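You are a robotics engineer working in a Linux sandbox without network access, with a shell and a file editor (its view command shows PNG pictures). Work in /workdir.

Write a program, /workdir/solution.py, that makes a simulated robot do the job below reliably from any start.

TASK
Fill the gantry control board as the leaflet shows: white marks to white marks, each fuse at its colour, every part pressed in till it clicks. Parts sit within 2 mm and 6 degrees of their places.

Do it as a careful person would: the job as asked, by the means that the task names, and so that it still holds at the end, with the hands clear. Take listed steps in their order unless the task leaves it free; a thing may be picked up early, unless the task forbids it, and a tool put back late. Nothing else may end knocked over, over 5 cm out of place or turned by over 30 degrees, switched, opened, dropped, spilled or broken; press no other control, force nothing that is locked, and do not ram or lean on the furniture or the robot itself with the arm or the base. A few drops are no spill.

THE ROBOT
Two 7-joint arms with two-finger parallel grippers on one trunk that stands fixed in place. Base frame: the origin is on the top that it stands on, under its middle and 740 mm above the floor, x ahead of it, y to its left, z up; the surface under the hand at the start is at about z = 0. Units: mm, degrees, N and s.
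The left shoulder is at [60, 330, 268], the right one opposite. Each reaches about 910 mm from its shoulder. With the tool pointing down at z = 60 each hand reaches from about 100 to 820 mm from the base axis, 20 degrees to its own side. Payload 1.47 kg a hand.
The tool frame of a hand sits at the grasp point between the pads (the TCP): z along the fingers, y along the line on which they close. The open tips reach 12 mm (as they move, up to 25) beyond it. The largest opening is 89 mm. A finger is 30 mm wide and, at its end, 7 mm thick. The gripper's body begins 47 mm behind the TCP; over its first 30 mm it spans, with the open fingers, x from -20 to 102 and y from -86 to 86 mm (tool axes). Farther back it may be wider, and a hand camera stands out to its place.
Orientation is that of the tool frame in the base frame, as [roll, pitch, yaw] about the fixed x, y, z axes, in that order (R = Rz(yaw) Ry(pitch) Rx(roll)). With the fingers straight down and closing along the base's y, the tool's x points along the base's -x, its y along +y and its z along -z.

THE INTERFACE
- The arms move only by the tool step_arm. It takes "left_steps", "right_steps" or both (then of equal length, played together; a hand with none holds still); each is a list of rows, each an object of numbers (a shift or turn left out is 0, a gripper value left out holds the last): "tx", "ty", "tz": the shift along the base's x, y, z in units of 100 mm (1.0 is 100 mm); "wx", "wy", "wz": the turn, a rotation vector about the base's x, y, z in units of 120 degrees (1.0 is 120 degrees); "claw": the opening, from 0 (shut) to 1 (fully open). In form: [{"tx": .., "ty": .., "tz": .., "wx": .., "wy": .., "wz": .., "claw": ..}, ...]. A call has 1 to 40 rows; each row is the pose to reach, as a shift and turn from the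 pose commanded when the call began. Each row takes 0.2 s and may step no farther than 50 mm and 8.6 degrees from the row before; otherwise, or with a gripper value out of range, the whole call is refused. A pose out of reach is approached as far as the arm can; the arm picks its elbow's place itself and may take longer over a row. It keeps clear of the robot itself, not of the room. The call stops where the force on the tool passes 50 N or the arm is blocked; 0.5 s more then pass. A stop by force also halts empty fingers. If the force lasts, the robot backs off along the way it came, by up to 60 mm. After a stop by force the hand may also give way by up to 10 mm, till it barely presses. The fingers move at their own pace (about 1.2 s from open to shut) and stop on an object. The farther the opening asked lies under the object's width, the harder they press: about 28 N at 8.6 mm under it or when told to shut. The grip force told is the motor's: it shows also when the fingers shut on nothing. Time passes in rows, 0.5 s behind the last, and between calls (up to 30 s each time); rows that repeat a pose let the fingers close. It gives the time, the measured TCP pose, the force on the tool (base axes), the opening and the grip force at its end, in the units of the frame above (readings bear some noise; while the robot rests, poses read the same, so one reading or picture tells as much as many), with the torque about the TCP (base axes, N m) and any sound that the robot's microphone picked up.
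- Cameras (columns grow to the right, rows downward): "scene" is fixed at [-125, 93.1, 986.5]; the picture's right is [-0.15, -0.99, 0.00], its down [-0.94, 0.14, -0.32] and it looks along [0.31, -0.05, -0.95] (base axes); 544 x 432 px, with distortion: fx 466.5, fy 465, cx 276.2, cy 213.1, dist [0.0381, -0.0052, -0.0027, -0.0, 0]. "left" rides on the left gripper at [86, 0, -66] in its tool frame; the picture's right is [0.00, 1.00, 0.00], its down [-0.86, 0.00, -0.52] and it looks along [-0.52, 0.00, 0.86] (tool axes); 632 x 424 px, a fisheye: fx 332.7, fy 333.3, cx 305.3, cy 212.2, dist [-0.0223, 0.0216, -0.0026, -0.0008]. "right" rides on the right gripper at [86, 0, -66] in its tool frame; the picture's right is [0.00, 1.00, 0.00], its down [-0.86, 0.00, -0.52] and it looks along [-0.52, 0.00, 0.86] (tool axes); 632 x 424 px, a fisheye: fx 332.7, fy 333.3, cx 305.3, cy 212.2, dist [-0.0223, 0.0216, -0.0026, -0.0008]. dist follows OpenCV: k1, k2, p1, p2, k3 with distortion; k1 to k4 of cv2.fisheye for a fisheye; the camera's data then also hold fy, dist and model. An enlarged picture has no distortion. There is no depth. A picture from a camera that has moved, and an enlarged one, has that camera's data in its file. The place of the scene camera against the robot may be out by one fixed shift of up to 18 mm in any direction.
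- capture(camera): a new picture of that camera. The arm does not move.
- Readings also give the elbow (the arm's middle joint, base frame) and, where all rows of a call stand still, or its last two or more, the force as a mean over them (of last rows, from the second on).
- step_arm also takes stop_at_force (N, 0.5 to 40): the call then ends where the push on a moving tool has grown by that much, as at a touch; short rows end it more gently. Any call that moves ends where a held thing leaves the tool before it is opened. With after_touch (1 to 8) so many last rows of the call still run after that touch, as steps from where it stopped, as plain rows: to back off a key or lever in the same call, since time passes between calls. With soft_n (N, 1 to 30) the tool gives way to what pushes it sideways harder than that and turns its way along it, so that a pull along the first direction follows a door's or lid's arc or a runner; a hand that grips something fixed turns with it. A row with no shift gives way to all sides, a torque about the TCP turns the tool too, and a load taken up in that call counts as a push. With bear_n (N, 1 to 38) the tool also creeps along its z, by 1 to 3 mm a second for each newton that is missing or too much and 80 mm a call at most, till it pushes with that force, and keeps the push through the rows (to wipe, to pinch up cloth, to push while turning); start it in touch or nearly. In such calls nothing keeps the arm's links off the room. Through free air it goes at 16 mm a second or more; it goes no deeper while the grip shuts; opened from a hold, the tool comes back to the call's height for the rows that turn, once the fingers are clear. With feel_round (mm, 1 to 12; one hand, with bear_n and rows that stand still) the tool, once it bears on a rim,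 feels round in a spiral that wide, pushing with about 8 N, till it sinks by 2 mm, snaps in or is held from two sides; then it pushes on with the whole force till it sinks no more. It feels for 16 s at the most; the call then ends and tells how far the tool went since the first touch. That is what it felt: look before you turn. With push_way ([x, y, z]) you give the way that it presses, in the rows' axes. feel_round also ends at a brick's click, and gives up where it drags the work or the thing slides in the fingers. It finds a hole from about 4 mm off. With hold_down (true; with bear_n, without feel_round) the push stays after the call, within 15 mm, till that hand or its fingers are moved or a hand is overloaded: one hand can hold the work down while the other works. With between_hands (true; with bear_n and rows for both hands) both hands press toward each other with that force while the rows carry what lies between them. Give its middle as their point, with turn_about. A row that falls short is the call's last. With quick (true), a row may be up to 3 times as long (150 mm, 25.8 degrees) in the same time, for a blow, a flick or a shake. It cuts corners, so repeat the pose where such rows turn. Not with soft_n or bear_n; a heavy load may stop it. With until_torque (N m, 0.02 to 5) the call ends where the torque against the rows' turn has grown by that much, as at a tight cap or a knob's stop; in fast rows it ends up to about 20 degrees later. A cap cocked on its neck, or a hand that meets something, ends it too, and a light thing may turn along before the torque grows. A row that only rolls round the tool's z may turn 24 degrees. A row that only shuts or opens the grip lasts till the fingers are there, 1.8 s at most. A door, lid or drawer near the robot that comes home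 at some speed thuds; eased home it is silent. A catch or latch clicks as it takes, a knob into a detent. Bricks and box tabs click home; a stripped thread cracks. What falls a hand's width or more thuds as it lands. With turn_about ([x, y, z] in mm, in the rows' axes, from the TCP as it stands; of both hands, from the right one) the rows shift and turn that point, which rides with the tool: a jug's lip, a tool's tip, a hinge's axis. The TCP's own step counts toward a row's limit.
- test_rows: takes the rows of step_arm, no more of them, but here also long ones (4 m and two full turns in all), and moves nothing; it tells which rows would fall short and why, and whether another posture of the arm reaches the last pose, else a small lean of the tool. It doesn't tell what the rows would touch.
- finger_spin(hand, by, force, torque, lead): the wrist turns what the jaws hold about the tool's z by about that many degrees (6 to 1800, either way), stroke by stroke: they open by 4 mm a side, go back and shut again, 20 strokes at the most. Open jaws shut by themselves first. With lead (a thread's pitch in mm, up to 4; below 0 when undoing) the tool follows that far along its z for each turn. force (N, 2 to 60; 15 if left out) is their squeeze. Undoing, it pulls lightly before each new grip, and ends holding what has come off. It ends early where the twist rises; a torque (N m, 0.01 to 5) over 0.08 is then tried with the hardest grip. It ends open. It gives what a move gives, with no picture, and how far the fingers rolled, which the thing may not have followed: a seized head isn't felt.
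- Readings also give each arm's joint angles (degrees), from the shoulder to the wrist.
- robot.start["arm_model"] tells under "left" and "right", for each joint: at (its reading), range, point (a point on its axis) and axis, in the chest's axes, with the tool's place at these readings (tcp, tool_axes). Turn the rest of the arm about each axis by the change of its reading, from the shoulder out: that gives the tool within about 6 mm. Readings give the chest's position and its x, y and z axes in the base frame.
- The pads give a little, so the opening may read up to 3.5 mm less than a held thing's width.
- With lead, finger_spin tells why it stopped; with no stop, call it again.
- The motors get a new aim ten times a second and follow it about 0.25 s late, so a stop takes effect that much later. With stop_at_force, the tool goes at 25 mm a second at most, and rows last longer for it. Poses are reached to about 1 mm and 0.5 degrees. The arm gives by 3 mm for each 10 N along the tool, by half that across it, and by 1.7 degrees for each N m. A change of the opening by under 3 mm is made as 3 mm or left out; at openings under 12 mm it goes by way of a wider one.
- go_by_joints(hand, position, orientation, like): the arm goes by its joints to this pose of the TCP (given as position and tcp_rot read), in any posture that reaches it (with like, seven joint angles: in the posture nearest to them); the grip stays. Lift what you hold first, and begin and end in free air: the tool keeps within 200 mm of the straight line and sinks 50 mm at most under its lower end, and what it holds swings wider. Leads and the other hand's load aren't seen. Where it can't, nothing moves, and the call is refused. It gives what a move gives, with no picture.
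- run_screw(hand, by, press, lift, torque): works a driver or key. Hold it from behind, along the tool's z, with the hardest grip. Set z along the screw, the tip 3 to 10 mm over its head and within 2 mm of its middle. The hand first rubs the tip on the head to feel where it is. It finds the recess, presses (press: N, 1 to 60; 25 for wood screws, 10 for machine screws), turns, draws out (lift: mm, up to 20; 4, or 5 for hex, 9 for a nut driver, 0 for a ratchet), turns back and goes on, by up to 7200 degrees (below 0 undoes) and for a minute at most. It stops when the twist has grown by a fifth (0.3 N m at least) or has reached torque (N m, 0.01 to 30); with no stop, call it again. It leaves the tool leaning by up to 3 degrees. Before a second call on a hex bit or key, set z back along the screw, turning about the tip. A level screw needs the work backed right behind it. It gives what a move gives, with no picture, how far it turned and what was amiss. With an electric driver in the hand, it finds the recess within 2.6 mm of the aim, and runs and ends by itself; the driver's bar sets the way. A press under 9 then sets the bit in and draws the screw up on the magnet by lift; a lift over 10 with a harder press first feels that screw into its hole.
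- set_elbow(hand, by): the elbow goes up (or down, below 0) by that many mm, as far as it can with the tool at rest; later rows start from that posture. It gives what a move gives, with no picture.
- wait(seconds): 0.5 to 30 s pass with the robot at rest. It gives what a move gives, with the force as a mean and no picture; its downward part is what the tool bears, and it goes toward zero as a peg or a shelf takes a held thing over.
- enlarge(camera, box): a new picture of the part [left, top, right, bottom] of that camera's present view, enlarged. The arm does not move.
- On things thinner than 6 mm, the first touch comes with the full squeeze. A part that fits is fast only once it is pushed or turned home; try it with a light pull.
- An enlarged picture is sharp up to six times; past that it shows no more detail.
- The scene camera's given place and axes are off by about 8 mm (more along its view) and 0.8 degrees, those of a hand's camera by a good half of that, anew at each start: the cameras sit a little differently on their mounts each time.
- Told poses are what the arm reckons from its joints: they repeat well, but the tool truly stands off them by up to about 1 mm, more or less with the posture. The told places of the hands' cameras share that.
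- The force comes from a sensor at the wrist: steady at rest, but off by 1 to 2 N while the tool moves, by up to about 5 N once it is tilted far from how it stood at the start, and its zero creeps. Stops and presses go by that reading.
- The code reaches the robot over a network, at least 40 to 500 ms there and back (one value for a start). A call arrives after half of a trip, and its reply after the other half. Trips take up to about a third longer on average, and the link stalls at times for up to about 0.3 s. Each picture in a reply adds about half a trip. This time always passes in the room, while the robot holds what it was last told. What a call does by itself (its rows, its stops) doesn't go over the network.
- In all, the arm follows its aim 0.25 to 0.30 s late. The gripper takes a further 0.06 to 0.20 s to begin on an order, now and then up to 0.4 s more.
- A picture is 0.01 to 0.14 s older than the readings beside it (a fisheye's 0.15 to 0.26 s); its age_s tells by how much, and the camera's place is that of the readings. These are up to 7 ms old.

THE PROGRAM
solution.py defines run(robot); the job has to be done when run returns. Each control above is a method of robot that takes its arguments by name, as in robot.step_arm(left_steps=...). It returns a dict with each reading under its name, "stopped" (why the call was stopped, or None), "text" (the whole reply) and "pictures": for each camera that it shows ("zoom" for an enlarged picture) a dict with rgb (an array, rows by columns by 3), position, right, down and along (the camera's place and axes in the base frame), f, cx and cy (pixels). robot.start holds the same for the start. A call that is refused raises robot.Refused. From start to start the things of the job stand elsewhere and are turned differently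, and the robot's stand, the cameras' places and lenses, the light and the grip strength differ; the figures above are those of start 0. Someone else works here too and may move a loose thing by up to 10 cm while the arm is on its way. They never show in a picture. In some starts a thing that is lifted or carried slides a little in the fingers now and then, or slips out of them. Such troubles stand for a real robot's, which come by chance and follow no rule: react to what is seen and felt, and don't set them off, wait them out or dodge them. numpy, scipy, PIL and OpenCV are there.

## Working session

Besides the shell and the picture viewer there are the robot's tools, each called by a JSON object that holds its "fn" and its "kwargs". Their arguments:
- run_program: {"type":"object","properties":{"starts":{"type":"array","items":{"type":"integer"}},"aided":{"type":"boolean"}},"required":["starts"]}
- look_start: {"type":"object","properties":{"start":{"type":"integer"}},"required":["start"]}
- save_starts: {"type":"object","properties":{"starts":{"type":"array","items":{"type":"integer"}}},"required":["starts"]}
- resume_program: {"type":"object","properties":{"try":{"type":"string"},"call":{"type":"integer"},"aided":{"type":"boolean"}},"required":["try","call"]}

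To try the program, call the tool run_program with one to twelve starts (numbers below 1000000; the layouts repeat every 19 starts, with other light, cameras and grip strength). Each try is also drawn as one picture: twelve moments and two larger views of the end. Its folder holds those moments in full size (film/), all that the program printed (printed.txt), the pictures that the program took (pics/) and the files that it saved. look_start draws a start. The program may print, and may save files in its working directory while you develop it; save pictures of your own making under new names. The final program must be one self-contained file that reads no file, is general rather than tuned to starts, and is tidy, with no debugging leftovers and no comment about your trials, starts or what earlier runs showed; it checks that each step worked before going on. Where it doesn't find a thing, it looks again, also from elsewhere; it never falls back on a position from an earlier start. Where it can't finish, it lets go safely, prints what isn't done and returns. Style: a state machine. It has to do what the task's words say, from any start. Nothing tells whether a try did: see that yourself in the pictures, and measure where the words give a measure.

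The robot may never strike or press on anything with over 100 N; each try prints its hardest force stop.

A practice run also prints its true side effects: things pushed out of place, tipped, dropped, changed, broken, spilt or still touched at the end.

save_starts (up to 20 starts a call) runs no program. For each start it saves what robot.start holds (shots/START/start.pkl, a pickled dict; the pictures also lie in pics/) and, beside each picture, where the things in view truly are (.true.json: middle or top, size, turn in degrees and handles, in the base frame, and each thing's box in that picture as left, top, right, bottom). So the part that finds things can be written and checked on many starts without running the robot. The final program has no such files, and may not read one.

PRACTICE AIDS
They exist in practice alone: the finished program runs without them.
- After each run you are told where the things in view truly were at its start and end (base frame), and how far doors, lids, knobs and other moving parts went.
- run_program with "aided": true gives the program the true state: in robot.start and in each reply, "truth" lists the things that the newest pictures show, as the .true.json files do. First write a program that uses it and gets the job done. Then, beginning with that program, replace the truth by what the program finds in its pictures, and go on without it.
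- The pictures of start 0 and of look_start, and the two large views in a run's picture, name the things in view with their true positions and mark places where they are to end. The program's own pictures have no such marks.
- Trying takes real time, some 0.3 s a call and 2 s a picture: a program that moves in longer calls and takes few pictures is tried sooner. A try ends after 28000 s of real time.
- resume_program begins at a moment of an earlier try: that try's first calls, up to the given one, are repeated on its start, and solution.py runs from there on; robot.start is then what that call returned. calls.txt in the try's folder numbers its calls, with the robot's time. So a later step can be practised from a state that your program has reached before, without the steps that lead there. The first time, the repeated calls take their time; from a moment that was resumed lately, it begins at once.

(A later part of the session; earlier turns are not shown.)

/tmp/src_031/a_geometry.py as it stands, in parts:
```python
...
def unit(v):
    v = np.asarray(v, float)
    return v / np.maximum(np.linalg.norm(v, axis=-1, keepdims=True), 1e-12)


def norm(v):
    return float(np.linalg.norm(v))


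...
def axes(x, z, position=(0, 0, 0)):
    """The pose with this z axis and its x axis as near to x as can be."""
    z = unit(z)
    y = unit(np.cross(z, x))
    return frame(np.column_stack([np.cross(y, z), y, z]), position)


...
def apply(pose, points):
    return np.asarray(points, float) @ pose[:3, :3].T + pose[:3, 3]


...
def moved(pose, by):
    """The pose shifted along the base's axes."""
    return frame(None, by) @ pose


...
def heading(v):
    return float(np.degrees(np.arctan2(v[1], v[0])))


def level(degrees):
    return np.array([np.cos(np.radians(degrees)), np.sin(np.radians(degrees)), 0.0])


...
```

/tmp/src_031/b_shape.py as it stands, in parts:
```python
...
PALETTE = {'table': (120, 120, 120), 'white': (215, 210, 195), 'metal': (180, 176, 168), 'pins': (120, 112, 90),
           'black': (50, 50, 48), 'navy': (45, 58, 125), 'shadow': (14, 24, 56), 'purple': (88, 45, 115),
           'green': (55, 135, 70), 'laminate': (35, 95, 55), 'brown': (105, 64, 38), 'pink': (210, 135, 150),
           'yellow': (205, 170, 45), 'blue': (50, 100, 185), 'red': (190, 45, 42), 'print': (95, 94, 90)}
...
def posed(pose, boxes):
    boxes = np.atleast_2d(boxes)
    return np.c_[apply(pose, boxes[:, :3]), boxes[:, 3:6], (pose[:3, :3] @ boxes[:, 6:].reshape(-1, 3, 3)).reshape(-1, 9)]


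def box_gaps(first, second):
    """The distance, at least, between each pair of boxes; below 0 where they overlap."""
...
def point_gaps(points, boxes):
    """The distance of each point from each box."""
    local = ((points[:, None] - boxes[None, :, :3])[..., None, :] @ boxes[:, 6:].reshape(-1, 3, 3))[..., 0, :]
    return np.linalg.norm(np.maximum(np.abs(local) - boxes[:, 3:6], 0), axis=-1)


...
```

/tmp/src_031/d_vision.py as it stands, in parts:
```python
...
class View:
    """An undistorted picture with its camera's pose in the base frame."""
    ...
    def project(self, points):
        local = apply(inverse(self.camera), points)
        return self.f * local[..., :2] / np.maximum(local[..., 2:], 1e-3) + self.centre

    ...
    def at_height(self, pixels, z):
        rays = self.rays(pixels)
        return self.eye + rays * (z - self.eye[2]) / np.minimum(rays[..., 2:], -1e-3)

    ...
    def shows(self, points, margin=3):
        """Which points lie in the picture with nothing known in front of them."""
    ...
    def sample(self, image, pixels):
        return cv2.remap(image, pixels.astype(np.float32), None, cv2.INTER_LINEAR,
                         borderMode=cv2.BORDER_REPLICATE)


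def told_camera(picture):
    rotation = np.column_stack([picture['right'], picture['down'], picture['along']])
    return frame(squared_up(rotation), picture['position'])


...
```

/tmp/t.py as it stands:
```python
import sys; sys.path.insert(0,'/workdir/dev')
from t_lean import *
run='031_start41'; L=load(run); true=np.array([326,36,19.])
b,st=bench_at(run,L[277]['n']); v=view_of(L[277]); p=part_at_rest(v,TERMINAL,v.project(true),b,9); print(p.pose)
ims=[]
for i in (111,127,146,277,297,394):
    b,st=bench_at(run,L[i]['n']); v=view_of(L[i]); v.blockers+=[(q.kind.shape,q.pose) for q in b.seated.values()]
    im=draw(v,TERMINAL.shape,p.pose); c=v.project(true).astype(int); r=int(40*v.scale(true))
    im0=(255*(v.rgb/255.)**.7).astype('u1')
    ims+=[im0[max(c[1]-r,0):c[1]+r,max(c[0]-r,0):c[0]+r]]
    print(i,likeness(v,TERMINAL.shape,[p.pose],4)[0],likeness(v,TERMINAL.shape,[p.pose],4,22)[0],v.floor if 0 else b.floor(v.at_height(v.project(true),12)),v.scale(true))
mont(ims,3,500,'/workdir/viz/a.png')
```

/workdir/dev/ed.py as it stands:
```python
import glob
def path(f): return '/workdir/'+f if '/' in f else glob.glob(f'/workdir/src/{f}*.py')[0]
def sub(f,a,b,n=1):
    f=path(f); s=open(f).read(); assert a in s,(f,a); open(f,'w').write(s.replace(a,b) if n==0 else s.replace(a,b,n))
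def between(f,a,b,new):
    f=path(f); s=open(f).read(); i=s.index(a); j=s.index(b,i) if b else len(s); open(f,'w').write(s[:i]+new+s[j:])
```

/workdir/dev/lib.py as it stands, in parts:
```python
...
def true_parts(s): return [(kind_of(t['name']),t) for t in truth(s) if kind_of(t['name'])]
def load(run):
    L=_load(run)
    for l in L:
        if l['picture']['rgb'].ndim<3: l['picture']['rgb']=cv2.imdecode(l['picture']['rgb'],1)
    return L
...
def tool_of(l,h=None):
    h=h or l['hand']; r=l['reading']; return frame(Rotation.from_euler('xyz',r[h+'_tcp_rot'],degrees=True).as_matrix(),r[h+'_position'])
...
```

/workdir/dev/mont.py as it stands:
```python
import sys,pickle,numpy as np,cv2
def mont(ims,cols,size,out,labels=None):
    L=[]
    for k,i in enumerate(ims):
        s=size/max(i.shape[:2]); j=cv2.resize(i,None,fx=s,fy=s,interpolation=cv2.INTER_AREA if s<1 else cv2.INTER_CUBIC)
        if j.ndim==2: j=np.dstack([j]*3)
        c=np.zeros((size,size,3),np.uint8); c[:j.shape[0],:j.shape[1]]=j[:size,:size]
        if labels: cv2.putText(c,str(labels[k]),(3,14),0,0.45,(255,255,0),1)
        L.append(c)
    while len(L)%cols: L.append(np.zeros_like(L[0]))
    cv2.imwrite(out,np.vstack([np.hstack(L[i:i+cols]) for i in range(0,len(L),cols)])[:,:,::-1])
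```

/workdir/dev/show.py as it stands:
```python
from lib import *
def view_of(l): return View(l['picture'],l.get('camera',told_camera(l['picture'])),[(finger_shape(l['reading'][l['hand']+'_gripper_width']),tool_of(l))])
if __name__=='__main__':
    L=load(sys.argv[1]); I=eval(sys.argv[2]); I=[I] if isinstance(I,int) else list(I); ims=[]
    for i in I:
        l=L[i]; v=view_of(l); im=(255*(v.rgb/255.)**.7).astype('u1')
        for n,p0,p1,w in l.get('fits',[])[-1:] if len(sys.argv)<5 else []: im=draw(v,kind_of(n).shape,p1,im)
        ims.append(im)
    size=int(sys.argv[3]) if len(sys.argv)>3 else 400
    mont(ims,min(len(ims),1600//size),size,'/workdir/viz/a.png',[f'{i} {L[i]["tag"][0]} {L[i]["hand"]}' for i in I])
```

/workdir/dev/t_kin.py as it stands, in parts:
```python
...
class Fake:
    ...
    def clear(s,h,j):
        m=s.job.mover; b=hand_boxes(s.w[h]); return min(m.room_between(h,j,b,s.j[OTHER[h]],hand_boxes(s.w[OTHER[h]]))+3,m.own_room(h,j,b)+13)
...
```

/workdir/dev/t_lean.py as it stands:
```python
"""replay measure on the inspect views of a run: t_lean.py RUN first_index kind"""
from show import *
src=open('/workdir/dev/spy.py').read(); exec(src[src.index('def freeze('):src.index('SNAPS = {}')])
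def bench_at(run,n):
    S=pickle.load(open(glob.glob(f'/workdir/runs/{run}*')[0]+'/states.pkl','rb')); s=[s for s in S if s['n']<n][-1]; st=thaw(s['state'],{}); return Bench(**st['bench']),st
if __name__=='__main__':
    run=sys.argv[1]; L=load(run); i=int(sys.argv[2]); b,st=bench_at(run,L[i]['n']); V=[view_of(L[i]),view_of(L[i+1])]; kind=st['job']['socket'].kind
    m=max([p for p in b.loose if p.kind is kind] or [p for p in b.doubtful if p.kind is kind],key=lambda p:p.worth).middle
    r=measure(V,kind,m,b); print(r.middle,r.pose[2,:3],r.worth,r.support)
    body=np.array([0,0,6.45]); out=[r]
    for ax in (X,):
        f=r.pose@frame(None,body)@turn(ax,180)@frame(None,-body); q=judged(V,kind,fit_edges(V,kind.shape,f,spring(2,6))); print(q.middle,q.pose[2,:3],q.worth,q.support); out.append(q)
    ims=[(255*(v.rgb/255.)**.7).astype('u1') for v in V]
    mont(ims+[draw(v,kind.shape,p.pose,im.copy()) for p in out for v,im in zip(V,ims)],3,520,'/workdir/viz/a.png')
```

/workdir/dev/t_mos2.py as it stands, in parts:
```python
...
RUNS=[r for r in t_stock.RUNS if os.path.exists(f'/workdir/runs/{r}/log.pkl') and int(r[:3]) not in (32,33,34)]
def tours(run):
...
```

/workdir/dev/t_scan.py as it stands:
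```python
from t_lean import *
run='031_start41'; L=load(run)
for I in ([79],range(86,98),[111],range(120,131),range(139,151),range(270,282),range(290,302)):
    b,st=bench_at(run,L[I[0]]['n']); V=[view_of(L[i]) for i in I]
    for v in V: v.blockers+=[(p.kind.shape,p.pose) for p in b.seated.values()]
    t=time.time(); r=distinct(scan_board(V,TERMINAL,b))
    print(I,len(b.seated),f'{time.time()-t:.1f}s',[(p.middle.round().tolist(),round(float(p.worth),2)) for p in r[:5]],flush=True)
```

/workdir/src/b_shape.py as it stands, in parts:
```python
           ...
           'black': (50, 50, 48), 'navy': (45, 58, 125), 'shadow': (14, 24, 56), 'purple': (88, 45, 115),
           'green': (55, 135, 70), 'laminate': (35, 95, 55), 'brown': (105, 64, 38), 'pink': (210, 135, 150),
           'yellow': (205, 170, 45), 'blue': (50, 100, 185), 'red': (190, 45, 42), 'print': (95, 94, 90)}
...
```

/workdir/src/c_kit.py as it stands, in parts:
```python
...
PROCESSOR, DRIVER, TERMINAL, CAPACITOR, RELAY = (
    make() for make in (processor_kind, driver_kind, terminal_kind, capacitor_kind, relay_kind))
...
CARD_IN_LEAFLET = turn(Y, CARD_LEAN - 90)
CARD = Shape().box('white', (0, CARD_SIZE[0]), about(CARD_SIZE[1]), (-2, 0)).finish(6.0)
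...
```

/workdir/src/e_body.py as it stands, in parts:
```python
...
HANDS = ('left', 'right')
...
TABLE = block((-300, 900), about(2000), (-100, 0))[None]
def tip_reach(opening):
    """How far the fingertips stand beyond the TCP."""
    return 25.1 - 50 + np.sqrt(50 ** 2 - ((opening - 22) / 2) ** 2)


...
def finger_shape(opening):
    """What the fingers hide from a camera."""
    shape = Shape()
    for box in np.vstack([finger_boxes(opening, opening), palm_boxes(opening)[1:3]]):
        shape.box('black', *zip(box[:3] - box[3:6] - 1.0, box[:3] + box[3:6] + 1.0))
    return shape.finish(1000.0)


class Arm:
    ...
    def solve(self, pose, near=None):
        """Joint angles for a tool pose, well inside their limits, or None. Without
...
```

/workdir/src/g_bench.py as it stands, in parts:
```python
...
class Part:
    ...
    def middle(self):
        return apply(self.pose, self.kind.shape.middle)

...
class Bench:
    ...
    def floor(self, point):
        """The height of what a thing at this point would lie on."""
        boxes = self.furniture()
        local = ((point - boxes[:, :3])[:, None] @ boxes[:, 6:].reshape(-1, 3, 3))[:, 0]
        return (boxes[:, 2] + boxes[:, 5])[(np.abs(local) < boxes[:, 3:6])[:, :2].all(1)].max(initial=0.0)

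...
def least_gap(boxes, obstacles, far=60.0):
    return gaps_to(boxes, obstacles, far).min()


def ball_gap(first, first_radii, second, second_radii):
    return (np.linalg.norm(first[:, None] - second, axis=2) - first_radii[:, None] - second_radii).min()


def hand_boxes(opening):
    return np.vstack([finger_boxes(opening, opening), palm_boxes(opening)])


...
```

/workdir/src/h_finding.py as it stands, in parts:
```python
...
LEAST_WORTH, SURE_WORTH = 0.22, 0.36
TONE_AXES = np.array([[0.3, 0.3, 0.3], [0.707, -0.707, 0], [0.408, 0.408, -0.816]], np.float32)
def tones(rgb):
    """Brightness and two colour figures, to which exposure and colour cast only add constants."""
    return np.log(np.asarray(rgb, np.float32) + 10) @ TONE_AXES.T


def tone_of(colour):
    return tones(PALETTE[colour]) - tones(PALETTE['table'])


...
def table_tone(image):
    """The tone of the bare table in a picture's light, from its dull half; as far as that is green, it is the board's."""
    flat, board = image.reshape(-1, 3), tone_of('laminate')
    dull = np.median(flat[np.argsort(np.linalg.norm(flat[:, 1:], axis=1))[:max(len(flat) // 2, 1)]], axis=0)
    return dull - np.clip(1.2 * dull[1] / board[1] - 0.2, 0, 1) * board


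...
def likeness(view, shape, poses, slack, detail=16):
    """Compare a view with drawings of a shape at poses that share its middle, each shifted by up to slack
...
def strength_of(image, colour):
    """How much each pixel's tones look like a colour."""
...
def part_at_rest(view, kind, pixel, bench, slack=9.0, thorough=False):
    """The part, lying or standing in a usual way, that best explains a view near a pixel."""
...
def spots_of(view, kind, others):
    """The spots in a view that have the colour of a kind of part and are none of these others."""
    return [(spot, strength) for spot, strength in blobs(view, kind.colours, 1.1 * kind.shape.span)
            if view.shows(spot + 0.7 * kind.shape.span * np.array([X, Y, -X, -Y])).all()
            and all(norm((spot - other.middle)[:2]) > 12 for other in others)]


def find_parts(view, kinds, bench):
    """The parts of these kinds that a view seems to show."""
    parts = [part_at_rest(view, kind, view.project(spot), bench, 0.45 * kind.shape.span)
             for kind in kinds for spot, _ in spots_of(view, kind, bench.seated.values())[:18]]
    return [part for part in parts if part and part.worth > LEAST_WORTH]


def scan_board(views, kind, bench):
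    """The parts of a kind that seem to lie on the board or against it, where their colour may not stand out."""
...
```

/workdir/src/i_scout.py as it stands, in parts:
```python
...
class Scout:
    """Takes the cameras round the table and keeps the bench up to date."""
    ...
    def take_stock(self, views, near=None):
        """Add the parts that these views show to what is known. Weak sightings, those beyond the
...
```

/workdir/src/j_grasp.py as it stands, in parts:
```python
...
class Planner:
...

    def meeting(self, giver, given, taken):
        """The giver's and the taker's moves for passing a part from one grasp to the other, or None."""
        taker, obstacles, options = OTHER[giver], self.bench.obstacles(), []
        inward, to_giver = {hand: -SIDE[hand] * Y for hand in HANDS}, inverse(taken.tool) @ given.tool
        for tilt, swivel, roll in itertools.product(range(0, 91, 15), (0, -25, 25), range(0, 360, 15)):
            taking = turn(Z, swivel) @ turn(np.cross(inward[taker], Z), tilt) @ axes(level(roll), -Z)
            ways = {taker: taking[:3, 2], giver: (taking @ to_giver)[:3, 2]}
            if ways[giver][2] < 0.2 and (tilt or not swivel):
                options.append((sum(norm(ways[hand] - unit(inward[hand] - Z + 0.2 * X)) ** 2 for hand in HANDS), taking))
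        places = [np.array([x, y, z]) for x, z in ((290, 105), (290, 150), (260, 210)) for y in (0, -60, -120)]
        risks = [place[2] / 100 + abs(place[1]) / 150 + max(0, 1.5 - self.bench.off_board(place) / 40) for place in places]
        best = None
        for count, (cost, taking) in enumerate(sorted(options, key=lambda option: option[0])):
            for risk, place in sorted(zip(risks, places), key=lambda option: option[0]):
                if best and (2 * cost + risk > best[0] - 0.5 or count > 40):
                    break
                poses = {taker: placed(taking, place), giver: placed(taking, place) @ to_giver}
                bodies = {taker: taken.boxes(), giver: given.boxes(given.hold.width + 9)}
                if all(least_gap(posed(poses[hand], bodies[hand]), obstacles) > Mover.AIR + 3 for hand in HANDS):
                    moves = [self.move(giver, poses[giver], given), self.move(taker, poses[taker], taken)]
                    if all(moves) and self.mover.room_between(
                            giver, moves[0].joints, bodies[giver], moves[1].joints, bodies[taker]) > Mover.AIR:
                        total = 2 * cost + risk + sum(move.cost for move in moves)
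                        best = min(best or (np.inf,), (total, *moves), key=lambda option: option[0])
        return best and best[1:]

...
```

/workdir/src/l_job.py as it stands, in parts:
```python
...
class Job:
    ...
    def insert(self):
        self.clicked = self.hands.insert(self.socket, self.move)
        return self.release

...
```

```bash
cd /workdir && cat > /tmp/t2.py <<'EOF'
import sys; sys.path.insert(0,'/workdir/dev')
from t_lean import *
import lib
run='031_start41'; L=load(run); true=np.array([326,36,19.])
b,st=bench_at(run,L[277]['n']); v=view_of(L[277]); p=part_at_rest(v,TERMINAL,v.project(true),b,9)
ims=[]; old=lib.correlations
def show(t): return np.clip(np.exp(np.linalg.solve(TONE_AXES,t.reshape(-1,3).T).T)-10,0,255).reshape(t.shape).astype('u1')
def corr(image,clear,dr,masks):
    n=int(np.sqrt(masks.shape[1])); k=(len(image)-n)//2
    ims.extend([cv2.resize(x,(300,300),interpolation=0) for x in (show((image+tones(PALETTE['table'])))[k:k+n,k:k+n]*clear[k:k+n,k:k+n,None].astype('u1'),show(dr[0].reshape(n,n,3)),(255*masks[0].reshape(n,n,1).repeat(3,2)).astype('u1'))]); return old(image,clear,dr,masks)
lib.correlations=corr
for i in (127,146,297,277):
    b,st=bench_at(run,L[i]['n']); v=view_of(L[i]); v.blockers+=[(q.kind.shape,q.pose) for q in b.seated.values()]
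    print(i,likeness(v,TERMINAL.shape,[p.pose],1)[0], v.sample(v.smooth,v.project(np.array([[apply(p.pose,(3,0,-4)),apply(p.pose,(6.5,0,14)),(335,10,12),(335,105,12)]]))))
mont(ims,6,260,'/workdir/viz/a.png')
EOF
OMP_NUM_THREADS=1 python3 /tmp/t2.py
```

```text
127 [0.32] [[[ 50.42 103.42  63.4 ]
  [ 53.81 109.77  67.23]
  [ 31.4   56.36  42.33]
  [ 23.65  57.69  40.7 ]]]
146 [0.18] [[[ 64.8  123.85  78.64]
  [ 64.93 130.25  80.51]
  [ 47.51  73.2   57.34]
  [ 36.03  66.36  49.92]]]
297 [0.2] [[[ 55.77 112.61  69.61]
  [ 55.89 114.64  69.98]
  [ 30.53  55.55  41.55]
  [ 22.62  56.67  39.67]]]
277 [0.66] [[[ 60.96 114.28  73.42]
  [ 59.66 118.2   73.36]
  [ 56.56  72.04  61.08]
  [ 33.56  60.18  44.67]]]
```

View /workdir/viz/a.png

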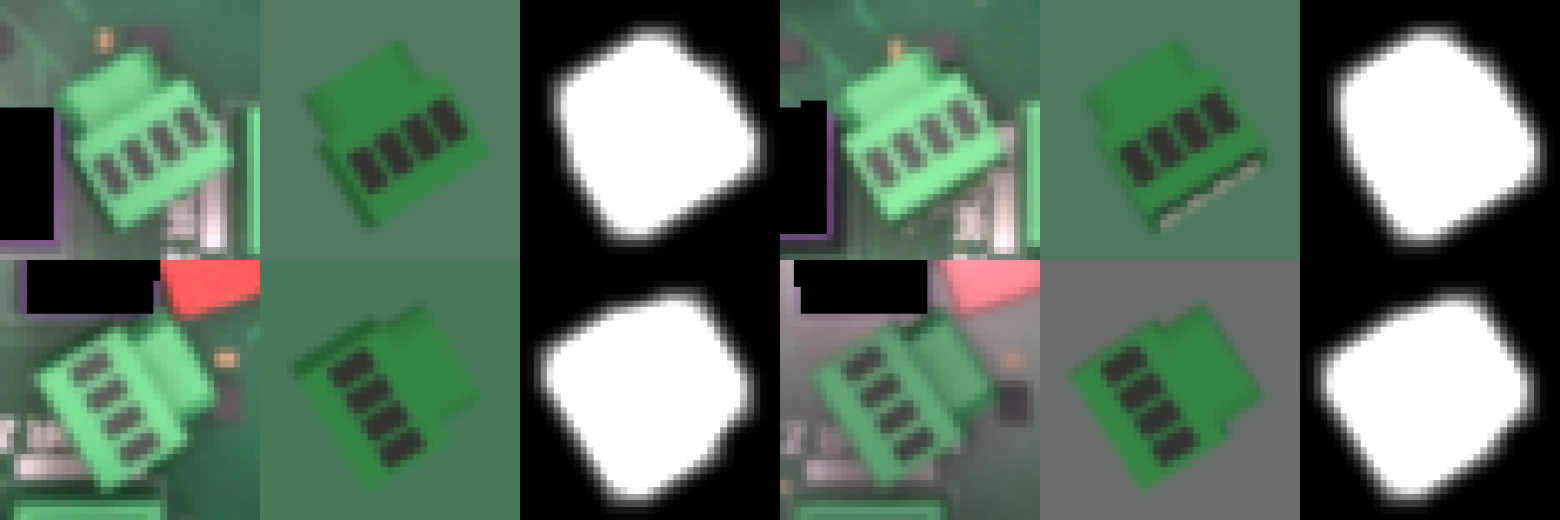

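```bash
cd /workdir && cat > /tmp/e9.py <<'EOF'
import sys; sys.path.insert(0,'/workdir/dev')
from ed import *
sub('h',"np.clip(1.2 * dull[1] / board[1] - 0.2, 0, 1)","np.clip(1.5 * dull[1] / board[1] - 0.4, 0, 1)")
sub('b',"'laminate': (35, 95, 55)","'laminate': (38, 74, 53)")
EOF
python3 /tmp/e9.py; OMP_NUM_THREADS=1 python3 /tmp/t.py; OMP_NUM_THREADS=1 python3 dev/t_scan.py; cat > /tmp/t3.py <<'EOF'
import sys; sys.path.insert(0,'/workdir/dev')
from t_mos2 import *
for run in RUNS[8:]:
    T=tours(run)[0]; print(run[4:],np.round([np.median([tones(np.median(l['picture']['rgb'][100:-100,100:-100].reshape(-1,3),0))[1] for l in T if l['hand']==h]) for h in HANDS],2),end='; ')
EOF
python3 /tmp/t3.py
```

```text
[[  0.01  -0.85   0.53 323.88]
 [ -0.    -0.53  -0.85  40.31]
 [  1.     0.    -0.01  18.47]
 [  0.     0.     0.     1.  ]]
111 [0.58] [0.6] 12.0 1.6184063784478275
127 [0.44] [0.47] 12.0 1.8251839858873953
146 [0.35] [0.4] 12.0 1.7844685869767742
277 [0.68] [0.67] 12.0 1.8589426243195917
297 [0.42] [0.48] 12.0 1.833055602159009
394 [0.44] [0.46] 12.0 1.8390545558915916
[79] 6 3.2s [([224.0, 102.0, 11.0], 0.24), ([369.0, -57.0, 11.0], 0.23), ([327.0, 82.0, 19.0], 0.19), ([361.0, 86.0, 19.0], 0.19), ([367.0, 138.0, 19.0], 0.16)]
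range(86, 98) 6 11.5s [([395.0, -21.0, 18.0], 0.25), ([361.0, 86.0, 11.0], 0.23), ([222.0, 102.0, 11.0], 0.22), ([303.0, -12.0, 18.0], 0.19), ([360.0, 58.0, 19.0], 0.18)]
[111] 6 5.4s [([326.0, 34.0, 19.0], 0.32), ([360.0, 83.0, 18.0], 0.28), ([368.0, -8.0, 11.0], 0.27), ([368.0, -55.0, 18.0], 0.26), ([303.0, -18.0, 18.0], 0.21)]
range(120, 131) 6 12.2s [([326.0, 130.0, 18.0], 0.24), ([224.0, -52.0, 11.0], 0.23), ([225.0, 148.0, 11.0], 0.23), ([296.0, -12.0, 18.0], 0.22), ([359.0, 57.0, 18.0], 0.21)]
range(139, 151) 6 11.1s [([356.0, 150.0, 11.0], 0.26), ([226.0, -54.0, 11.0], 0.26), ([388.0, -45.0, 18.0], 0.21), ([298.0, 149.0, 11.0], 0.21), ([297.0, -74.0, 11.0], 0.2)]
range(270, 282) 11 11.1s [([326.0, 37.0, 18.0], 0.38), ([323.0, 128.0, 19.0], 0.29), ([233.0, 152.0, 11.0], 0.21), ([366.0, 133.0, 11.0], 0.21), ([360.0, 54.0, 11.0], 0.2)]
range(290, 302) 11 11.7s [([358.0, 27.0, 18.0], 0.2), ([295.0, -15.0, 19.0], 0.19), ([222.0, 9.0, 11.0], 0.19), ([323.0, 79.0, 19.0], 0.18), ([222.0, 50.0, 11.0], 0.18)]
start4 [-0.06  0.  ]; start0 [-0.07 -0.01]; start1 [-0.05 -0.05]; start22 [-0.09 -0.  ]; start25 [-0.09 -0.03]; start27 [-0.03 -0.03]; start30 [-0.08  0.  ]; start31 [-0.02  0.  ]; start37 [-0.03 -0.01]; start40 [-0.07 -0.  ]; start46 [-0.02 -0.01]; start47 [-0.11  0.01]; start48 [-0.03  0.03]; start51 [-0.03 -0.03]; start53 [-0.12 -0.02]; start54 [-0.05 -0.05]; start55 [-0.09 -0.02]; start38 [-0.07 -0.01]; start39 [-0.03 -0.03]; start41 [-0.06 -0.02]; start42 [-0.07  0.01]; start43 [-0.12 -0.1 ]; start44 [-0.07 -0.  ]; start45 [-0.07 -0.01]; start49 [-0.06 -0.02]; start50 [-0.05 -0.07]; start52 [-0.08 -0.05]; start56 [-0.03 -0.03]; start65 [-0.   -0.02]; 
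```

```bash
cd /workdir && cat > /tmp/e10.py <<'EOF'
import sys; sys.path.insert(0,'/workdir/dev')
from ed import *
between('h',"def scan_board(","def distinct","")
between('h',"def strength_of(","def blobs",'''def strength_of(image, colour):
    """How much each pixel's tones look like a colour; green counts as far as it is brighter than the board's."""
    relative = image - table_tone(image)
    chroma, wanted = relative[..., 1:], tone_of(colour)[1:]
    if colour == 'black':
        return -1.3 * image[..., 0] - 2 * np.maximum(np.linalg.norm(chroma, axis=2) - 0.15, 0)
    if colour == 'green':
        red, green, blue = np.exp(relative @ np.linalg.inv(TONE_AXES).T).transpose(2, 0, 1)
        return np.clip((green - np.maximum(red, blue)) / 0.35, 0, 1.2)
    way = unit(wanted)
    return np.clip((chroma @ way - 1.2 * np.abs(chroma @ (-way[1], way[0]))) / (0.6 * norm(wanted)), 0, 1)


''')
EOF
python3 /tmp/e10.py; cat > dev/t_scan.py <<'EOF'
from t_lean import *
run='031_start41'; L=load(run)
class Stub: pass
for I in ([79],range(86,98),[111],range(120,131),range(139,151),range(270,282),range(290,302),range(310,322),range(387,399)):
    b,st=bench_at(run,L[I[0]]['n']); V=[view_of(L[i]) for i in I]
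    for v in V: v.blockers+=[(p.kind.shape,p.pose) for p in b.seated.values()]+[(CARD,b.leaflet@CARD_IN_LEAFLET)]
    b.loose=[p for p in b.loose if p.kind is not TERMINAL]
    m=Stub(); m.rig=None; m.bench=b; sc=Scout(m); t=time.time(); sc.take_stock(V)
    f=lambda ps:[(p.middle.round().tolist(),round(float(p.worth),2)) for p in sorted(ps,key=lambda p:-p.worth) if p.kind is TERMINAL][:4]
    print(I,len(b.seated),f'{time.time()-t:.1f}s',f(b.loose),f(b.doubtful),flush=True)
EOF
OMP_NUM_THREADS=1 python3 dev/t_scan.py
```

```text
[79] 6 0.9s [] [([315.0, 48.0, 19.0], 0.02), ([269.0, 149.0, 19.0], 0.02), ([232.0, 152.0, 19.0], 0.02)]
range(86, 98) 6 10.9s [([393.0, -22.0, 7.0], 0.26)] [([349.0, 31.0, 28.0], 0.13)]
[111] 6 2.5s [] [([368.0, -8.0, 18.0], 0.16), ([224.0, 99.0, 19.0], 0.04), ([271.0, 146.0, 19.0], 0.03), ([272.0, 98.0, 19.0], 0.03)]
range(120, 131) 6 17.0s [] [([325.0, 42.0, 19.0], 0.06), ([228.0, 103.0, 19.0], 0.04), ([356.0, 33.0, 29.0], 0.04)]
range(139, 151) 6 18.6s [] [([306.0, 145.0, 18.0], 0.13), ([217.0, -358.0, 7.0], 0.06), ([322.0, 44.0, 19.0], 0.06), ([225.0, 103.0, 19.0], 0.05)]
range(270, 282) 11 2.7s [([326.0, 37.0, 18.0], 0.23)] []
range(290, 302) 11 3.2s [] [([325.0, 43.0, 19.0], 0.07), ([360.0, -64.0, 19.0], 0.04), ([223.0, 105.0, 19.0], 0.04)]
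range(310, 322) 11 4.9s [] [([304.0, 145.0, 18.0], 0.14), ([268.0, 145.0, 18.0], 0.14), ([216.0, -355.0, 7.0], 0.07), ([226.0, 105.0, 19.0], 0.04)]
range(387, 399) 11 3.7s [] [([324.0, 38.0, 19.0], 0.07), ([362.0, 142.0, 19.0], 0.03), ([226.0, 46.0, 19.0], 0.03)]
```

```bash
cd /workdir && (OMP_NUM_THREADS=1 timeout 570 python3 dev/t_stock.py '[11:37:2]' > /tmp/a.txt 2>&1 &  OMP_NUM_THREADS=1 timeout 570 python3 dev/t_stock.py '[12:37:2]' > /tmp/b.txt 2>&1; wait; cat /tmp/a.txt /tmp/b.txt | grep -v "^   doubtful")
```

```text
== 028_start22 views 12 cpu 25 least red fu 0.33 termin 0.44 blue f 0.50
== 029_start27 views 12 cpu 33 least red fu 0.36 termin 0.41 termin 0.45
   missing relay [319.0, 431.0, 18.0] 0 doubtful: [(False, 0.16, [240.0, 337.0]), (False, 0.15, [344.0, 229.0]), (False, 0.14, [307.0, 410.0]), (False, 0.12, [128.0, 372.0])]
== 029_start31 views 12 cpu 31 least red fu 0.46 termin 0.47 driver 0.47
== 030_start40 views 12 cpu 25 least driver 0.35 proces 0.35 capaci 0.36
== 030_start47 views 12 cpu 27 least blue f 0.31 red fu 0.39 termin 0.42
== 030_start51 views 12 cpu 25 least termin 0.46 yellow 0.48 capaci 0.51
== 030_start54 views 12 cpu 26 least capaci 0.36 red fu 0.38 termin 0.40
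== 031_start38 views 12 cpu 24 least termin 0.44 termin 0.45 blue f 0.52
== 031_start41 views 12 cpu 21 least red fu 0.36 termin 0.41 termin 0.43
== 031_start43 views 12 cpu 23 least yellow 0.44 driver 0.46 capaci 0.48
   missing processor [113.0, -18.0, 10.0] 0 doubtful: [(False, 0.05, [106.0, 570.0])]
== 031_start45 views 12 cpu 23 least proces 0.30 red fu 0.31 termin 0.44
== 031_start50 views 12 cpu 25 least termin 0.50 driver 0.50 termin 0.51
== 031_start56 views 12 cpu 25 least blue f 0.39 termin 0.47 termin 0.48
== 028_start25 views 12 cpu 27 least red fu 0.44 termin 0.49 termin 0.50
== 029_start30 views 12 cpu 27 least yellow 0.23 capaci 0.38 termin 0.44
== 029_start37 views 12 cpu 28 least blue f 0.38 termin 0.49 capaci 0.52
== 030_start46 views 12 cpu 34 least red fu 0.37 termin 0.43 termin 0.51
== 030_start48 views 12 cpu 25 least red fu 0.31 proces 0.37 termin 0.44
== 030_start53 views 12 cpu 25 least blue f 0.38 termin 0.43 capaci 0.46
== 030_start55 views 12 cpu 28 least yellow 0.31 termin 0.40 termin 0.43
== 031_start39 views 12 cpu 29 least blue f 0.28 termin 0.33 termin 0.41
== 031_start42 views 12 cpu 24 least termin 0.42 termin 0.44 termin 0.46
== 031_start44 views 12 cpu 24 least red fu 0.40 termin 0.43 termin 0.47
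== 031_start49 views 12 cpu 22 least termin 0.22 yellow 0.30 termin 0.38
== 031_start52 views 12 cpu 20 least capaci 0.41 yellow 0.43 termin 0.49
== 031_start65 views 12 cpu 32 least red fu 0.36 termin 0.49 termin 0.51
```

```bash
cd /workdir && cat > /tmp/e11.py <<'EOF'
import sys; sys.path.insert(0,'/workdir/dev')
from ed import *
sub('h',"np.clip((green - np.maximum(red, blue)) / 0.35, 0, 1.2)","np.clip(4 * (green - np.maximum(red, blue)) - 0.5, 0, 1)")
sub('h',"            if view.shows(spot + 0.7 * kind.shape.span * np.array([X, Y, -X, -Y])).all()\n","            if view.shows(spot + 0.7 * kind.shape.span * np.array([0 * Z, X, Y, -X, -Y])) @ (2, 1, 1, 1, 1) >= 5\n")
EOF
python3 /tmp/e11.py; OMP_NUM_THREADS=1 python3 dev/t_scan.py > /tmp/a.txt & python3 - <<'EOF'
import sys; sys.path.insert(0,'/workdir/dev')
from t_lean import *
b=pickle.load(open('/workdir/runs/029_start27/bench.pkl','rb')); print([(n,p[:3,3].round(),round(w,2)) for n,p,w in b['loose']+b['doubtful'] if n=='relay'])
L=load('029_start27'); ims=[]
for l in L[:12]:
    v=view_of(l); c=v.project(np.array([319,431,18.])).astype(int)
    if (c>0).all() and (c<v.size).all(): ims.append(v.rgb)
mont(ims,3,520,'/workdir/viz/a.png')
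EOF
wait; cat /tmp/a.txt
```

```text
[('relay', array([151., 401.,  10.]), np.float64(0.82)), ('relay', array([319., 431.,  10.]), np.float64(0.69)), ('relay', array([345., 229.,  20.]), np.float64(0.15))]
[79] 6 0.7s [] []
range(86, 98) 6 17.2s [([393.0, -22.0, 7.0], 0.26)] [([349.0, 31.0, 28.0], 0.13)]
[111] 6 1.8s [] [([326.0, 35.0, 18.0], 0.19), ([353.0, 23.0, 29.0], 0.03), ([271.0, 146.0, 19.0], 0.01)]
range(120, 131) 6 20.1s [] [([325.0, 42.0, 19.0], 0.07), ([356.0, 33.0, 29.0], 0.05), ([363.0, -37.0, 19.0], 0.02)]
range(139, 151) 6 21.1s [] [([280.0, -383.0, 7.0], 0.08), ([322.0, 42.0, 19.0], 0.07), ([217.0, -358.0, 7.0], 0.06)]
range(270, 282) 11 1.3s [([326.0, 37.0, 18.0], 0.23)] []
range(290, 302) 11 1.3s [] [([325.0, 43.0, 19.0], 0.07), ([354.0, 24.0, 29.0], 0.03), ([270.0, 150.0, 19.0], 0.02)]
range(310, 322) 11 1.8s [] [([278.0, -383.0, 7.0], 0.08), ([324.0, 43.0, 19.0], 0.07), ([216.0, -355.0, 7.0], 0.06)]
range(387, 399) 11 1.4s [] [([276.0, -383.0, 7.0], 0.08), ([324.0, 38.0, 19.0], 0.07), ([214.0, -374.0, 7.0], 0.07)]
```

View /workdir/viz/a.png

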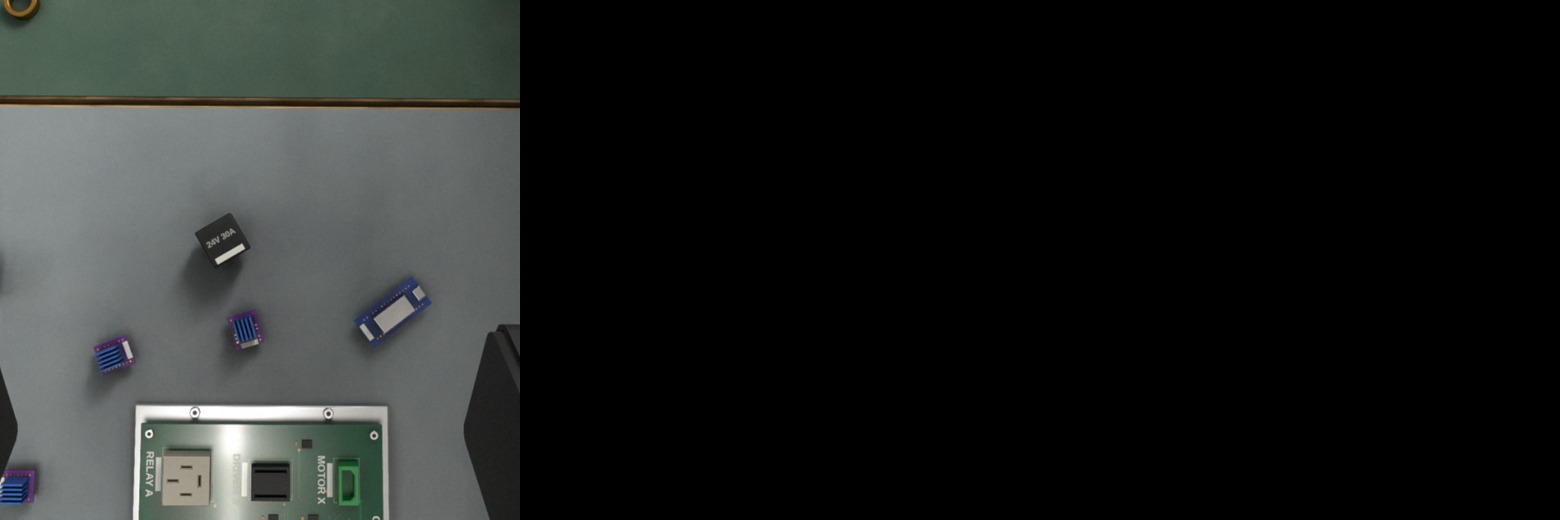

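```bash
cd /workdir && cat > dev/t_black.py <<'EOF'
from t_mos2 import *
import lib
old=lib.strength_of
def v1(image,colour): return cv2.dilate(old(image,colour).astype('f4'),np.ones((3,3)))
def v2(image,colour): return cv2.morphologyEx(old(image,colour).astype('f4'),cv2.MORPH_CLOSE,np.ones((5,5)))
def v3(image,colour): return cv2.morphologyEx(old(image,colour).astype('f4'),cv2.MORPH_CLOSE,np.ones((4,4)))
res={}
for run in RUNS:
    b=pickle.load(open(f'/workdir/runs/{run}/bench.pkl','rb')); T=tours(run)[0]
    V=[View(l['picture'],told_camera(l['picture'])@b['corr'][l['hand']],[(finger_shape(88.7),tool_of(l)),(CARD,b['leaflet']@CARD_IN_LEAFLET)]) for l in T]
    for name,f in (('old',old),('dil',v1),('close5',v2)):
        lib.strength_of=f
        for v in V:
            S=None
            for k,t in true_parts(int(run.split('start')[1])):
                c=np.array(t['centre'])
                if k is RELAY and v.shows(c+25*np.array([X,Y,-X,-Y,Z])).all():
                    S=S or spots_of(v,RELAY,[]); d=[norm((v.at_height(v.project(s),c[2])-c)[:2]) for s,_ in S] or [99]; i=int(np.argmin(d))
                    res.setdefault(name,[]).append((d[i],i,S[i][1] if S else 0))
for k,r in res.items():
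    r=np.array(r); print(k,len(r),np.percentile(r[:,0],[50,90,97,100]),(r[:,0]>11).sum(),np.percentile(r[:,1],[50,90,100]),np.percentile(r[:,2],[0,10,50]))
EOF
OMP_NUM_THREADS=1 python3 dev/t_black.py
```

```text
old 115 [ 8.65 13.77 16.85 23.32] 31 [1. 3. 3.] [0.24 0.33 0.41]
dil 115 [ 7.2  11.96 14.18 16.16] 19 [0. 2. 3.] [0.4  0.48 0.55]
close5 115 [ 4.8  10.77 13.14 16.16] 10 [0. 2. 3.] [0.38 0.45 0.52]
```

```bash
cd /workdir && cat > /tmp/e12.py <<'EOF'
import sys; sys.path.insert(0,'/workdir/dev')
from ed import *
sub('h',"        return -1.3 * image[..., 0] - 2 * np.maximum(np.linalg.norm(chroma, axis=2) - 0.15, 0)\n","""        dark = -1.3 * image[..., 0] - 2 * np.maximum(np.linalg.norm(chroma, axis=2) - 0.15, 0)
        return cv2.morphologyEx(dark, cv2.MORPH_CLOSE, np.ones((5, 5)))
""")
between('h',"def find_parts(","def distinct",'''def find_parts(view, kinds, bench):
    """The parts of these kinds that a view seems to show. A black part's spot takes in its shadow."""
    parts = [part_at_rest(view, kind, view.project(spot), bench, (0.7 if 'black' in kind.colours else 0.45) * kind.shape.span)
             for kind in kinds for spot, _ in spots_of(view, kind, bench.seated.values())[:18]]
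    return [part for part in parts if part and part.worth > LEAST_WORTH]


''')
EOF
python3 /tmp/e12.py;  (OMP_NUM_THREADS=1 timeout 570 python3 dev/t_stock.py '[1:37:2]' > /tmp/a.txt 2>&1 &  OMP_NUM_THREADS=1 timeout 570 python3 dev/t_stock.py '[0:37:2]' > /tmp/b.txt 2>&1; wait; cat /tmp/a.txt /tmp/b.txt | grep -v "^   doubtful")
```

```text
== 010_start13 views 12 cpu 31 least termin 0.45 yellow 0.47 capaci 0.49
== 013_start6 views 12 cpu 29 least proces 0.30 termin 0.39 relay 0.43
== 013_start11 views 12 cpu 28 least yellow 0.30 termin 0.37 termin 0.38
== 013_start18 views 12 cpu 26 least blue f 0.37 termin 0.42 termin 0.45
== 024_start0 views 12 cpu 25 least proces 0.42 termin 0.44 blue f 0.44
== 028_start22 views 12 cpu 24 least red fu 0.33 termin 0.44 blue f 0.50
== 029_start27 views 12 cpu 31 least red fu 0.36 termin 0.41 termin 0.45
== 029_start31 views 12 cpu 29 least red fu 0.46 termin 0.47 driver 0.47
== 030_start40 views 12 cpu 28 least driver 0.35 proces 0.35 capaci 0.36
== 030_start47 views 12 cpu 30 least blue f 0.31 red fu 0.39 termin 0.42
== 030_start51 views 12 cpu 27 least termin 0.46 yellow 0.48 capaci 0.51
== 030_start54 views 12 cpu 29 least capaci 0.36 red fu 0.38 termin 0.40
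== 031_start38 views 12 cpu 33 least termin 0.44 termin 0.45 blue f 0.52
== 031_start41 views 12 cpu 26 least red fu 0.36 termin 0.41 termin 0.43
== 031_start43 views 12 cpu 29 least yellow 0.44 driver 0.46 capaci 0.48
   missing processor [113.0, -18.0, 10.0] 0 doubtful: [(False, 0.05, [106.0, 570.0])]
== 031_start45 views 12 cpu 27 least proces 0.30 red fu 0.31 termin 0.44
== 031_start50 views 12 cpu 29 least termin 0.50 driver 0.50 termin 0.51
== 031_start56 views 12 cpu 27 least blue f 0.39 termin 0.47 termin 0.48
== 010_start12 views 12 cpu 31 least termin 0.39 termin 0.47 red fu 0.49
== 013_start2 views 12 cpu 27 least proces 0.32 yellow 0.38 blue f 0.46
== 013_start8 views 12 cpu 31 least red fu 0.37 proces 0.43 termin 0.46
== 013_start15 views 12 cpu 31 least blue f 0.29 capaci 0.40 yellow 0.47
== 019_start4 views 12 cpu 29 least red fu 0.35 termin 0.45 termin 0.49
== 027_start1 views 12 cpu 31 least blue f 0.24 capaci 0.48 termin 0.52
== 028_start25 views 12 cpu 29 least red fu 0.44 termin 0.49 termin 0.50
== 029_start30 views 12 cpu 25 least yellow 0.23 capaci 0.38 termin 0.44
== 029_start37 views 12 cpu 28 least blue f 0.38 termin 0.49 termin 0.53
== 030_start46 views 12 cpu 35 least red fu 0.37 termin 0.43 termin 0.51
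== 030_start48 views 12 cpu 24 least red fu 0.31 termin 0.45 termin 0.50
== 030_start53 views 12 cpu 26 least blue f 0.38 termin 0.43 capaci 0.46
== 030_start55 views 12 cpu 30 least yellow 0.31 termin 0.40 termin 0.43
== 031_start39 views 12 cpu 33 least termin 0.41 capaci 0.44 termin 0.47
== 031_start42 views 12 cpu 30 least termin 0.43 termin 0.44 termin 0.46
== 031_start44 views 12 cpu 29 least red fu 0.40 termin 0.43 termin 0.47
== 031_start49 views 12 cpu 30 least yellow 0.30 termin 0.36 termin 0.38
== 031_start52 views 12 cpu 25 least capaci 0.41 termin 0.49 yellow 0.50
== 031_start65 views 12 cpu 36 least red fu 0.36 termin 0.49 termin 0.51
```

```bash
cd /workdir && cat > /tmp/e13.py <<'EOF'
import sys; sys.path.insert(0,'/workdir/dev')
from ed import *
sub('g',"def ball_gap(",'''def gaps_along(boxes, ways, obstacles):
    """The least gap between a set of boxes and the obstacles after each of these shifts."""
    shifted = boxes + np.pad(ways, ((0, 0), (0, 12)))[:, None]
    return box_gaps(shifted.reshape(-1, 15), obstacles).reshape(len(ways), -1).min(1)


def ball_gap(''')
sub('j',"    def meeting(self",'''    def pushes(self, part, way, obstacles):
        """The ways to push a part in one direction with the shut fingers: each with its cost, the tool's
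        first pose and the length. The more room the part has at the end, the less a push costs."""
        fingers, lengths = hand_boxes(0)[:5], np.arange(0.0, 100.0, 3.0)
        bottom, top = np.sort(apply(part.pose, part.kind.shape.hull)[:, 2])[[0, -1]]
        ends = part.middle + lengths[:, None] * way
        costs = (np.maximum(part.kind.shape.span + 12 - point_gaps(ends, obstacles).min(1), 0) + lengths / 20
                 + [3 * (self.bench.floor(end) < bottom - 3) for end in ends])
        slides = gaps_along(part.boxes, lengths[:, None] * way, obstacles) > min(least_gap(part.boxes, obstacles), 0) - 2.5
        for roll, aside, tips in itertools.product((90, 0), (0, -4, 4), {bottom + 1.5, max(bottom + 1.5, top - 4)}):
            position = np.r_[part.middle[:2], tips + tip_reach(0)] + aside * np.cross(Z, way)
            pose, backs = axes(level(heading(way) + roll), -Z, position), np.arange(60.0, 0.0, -0.5)
            behind = np.cumprod(gaps_along(posed(pose, fingers), -backs[:, None] * way, part.boxes) > 1.2)
            pose = moved(pose, -backs[behind.sum() - 1] * way)
            free = np.cumprod(slides & (gaps_along(posed(pose, fingers), lengths[:, None] * way, obstacles) > 0.4)).sum()
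            if free > 2:
                best = 2 + costs[2:free].argmin()
                yield costs[best] + abs(aside) / 4 + (roll == 0) + (tips - bottom) / 10, pose, (lengths[best] + 1.2) * way

    def nudging(self, part):
        """The move that sets the shut fingers behind a hemmed-in part, and the way to push it; or None."""
        obstacles = self.bench.obstacles(part)
        bottom = apply(part.pose, part.kind.shape.hull)[:, 2].min()
        near = obstacles[(point_gaps(part.middle[None], obstacles)[0] < 140) & (box_gaps(obstacles, TABLE + 0)[:, 0] > -np.inf)]
        return None

    def meeting(self''')
EOF
echo
```

```text
(no output)
```

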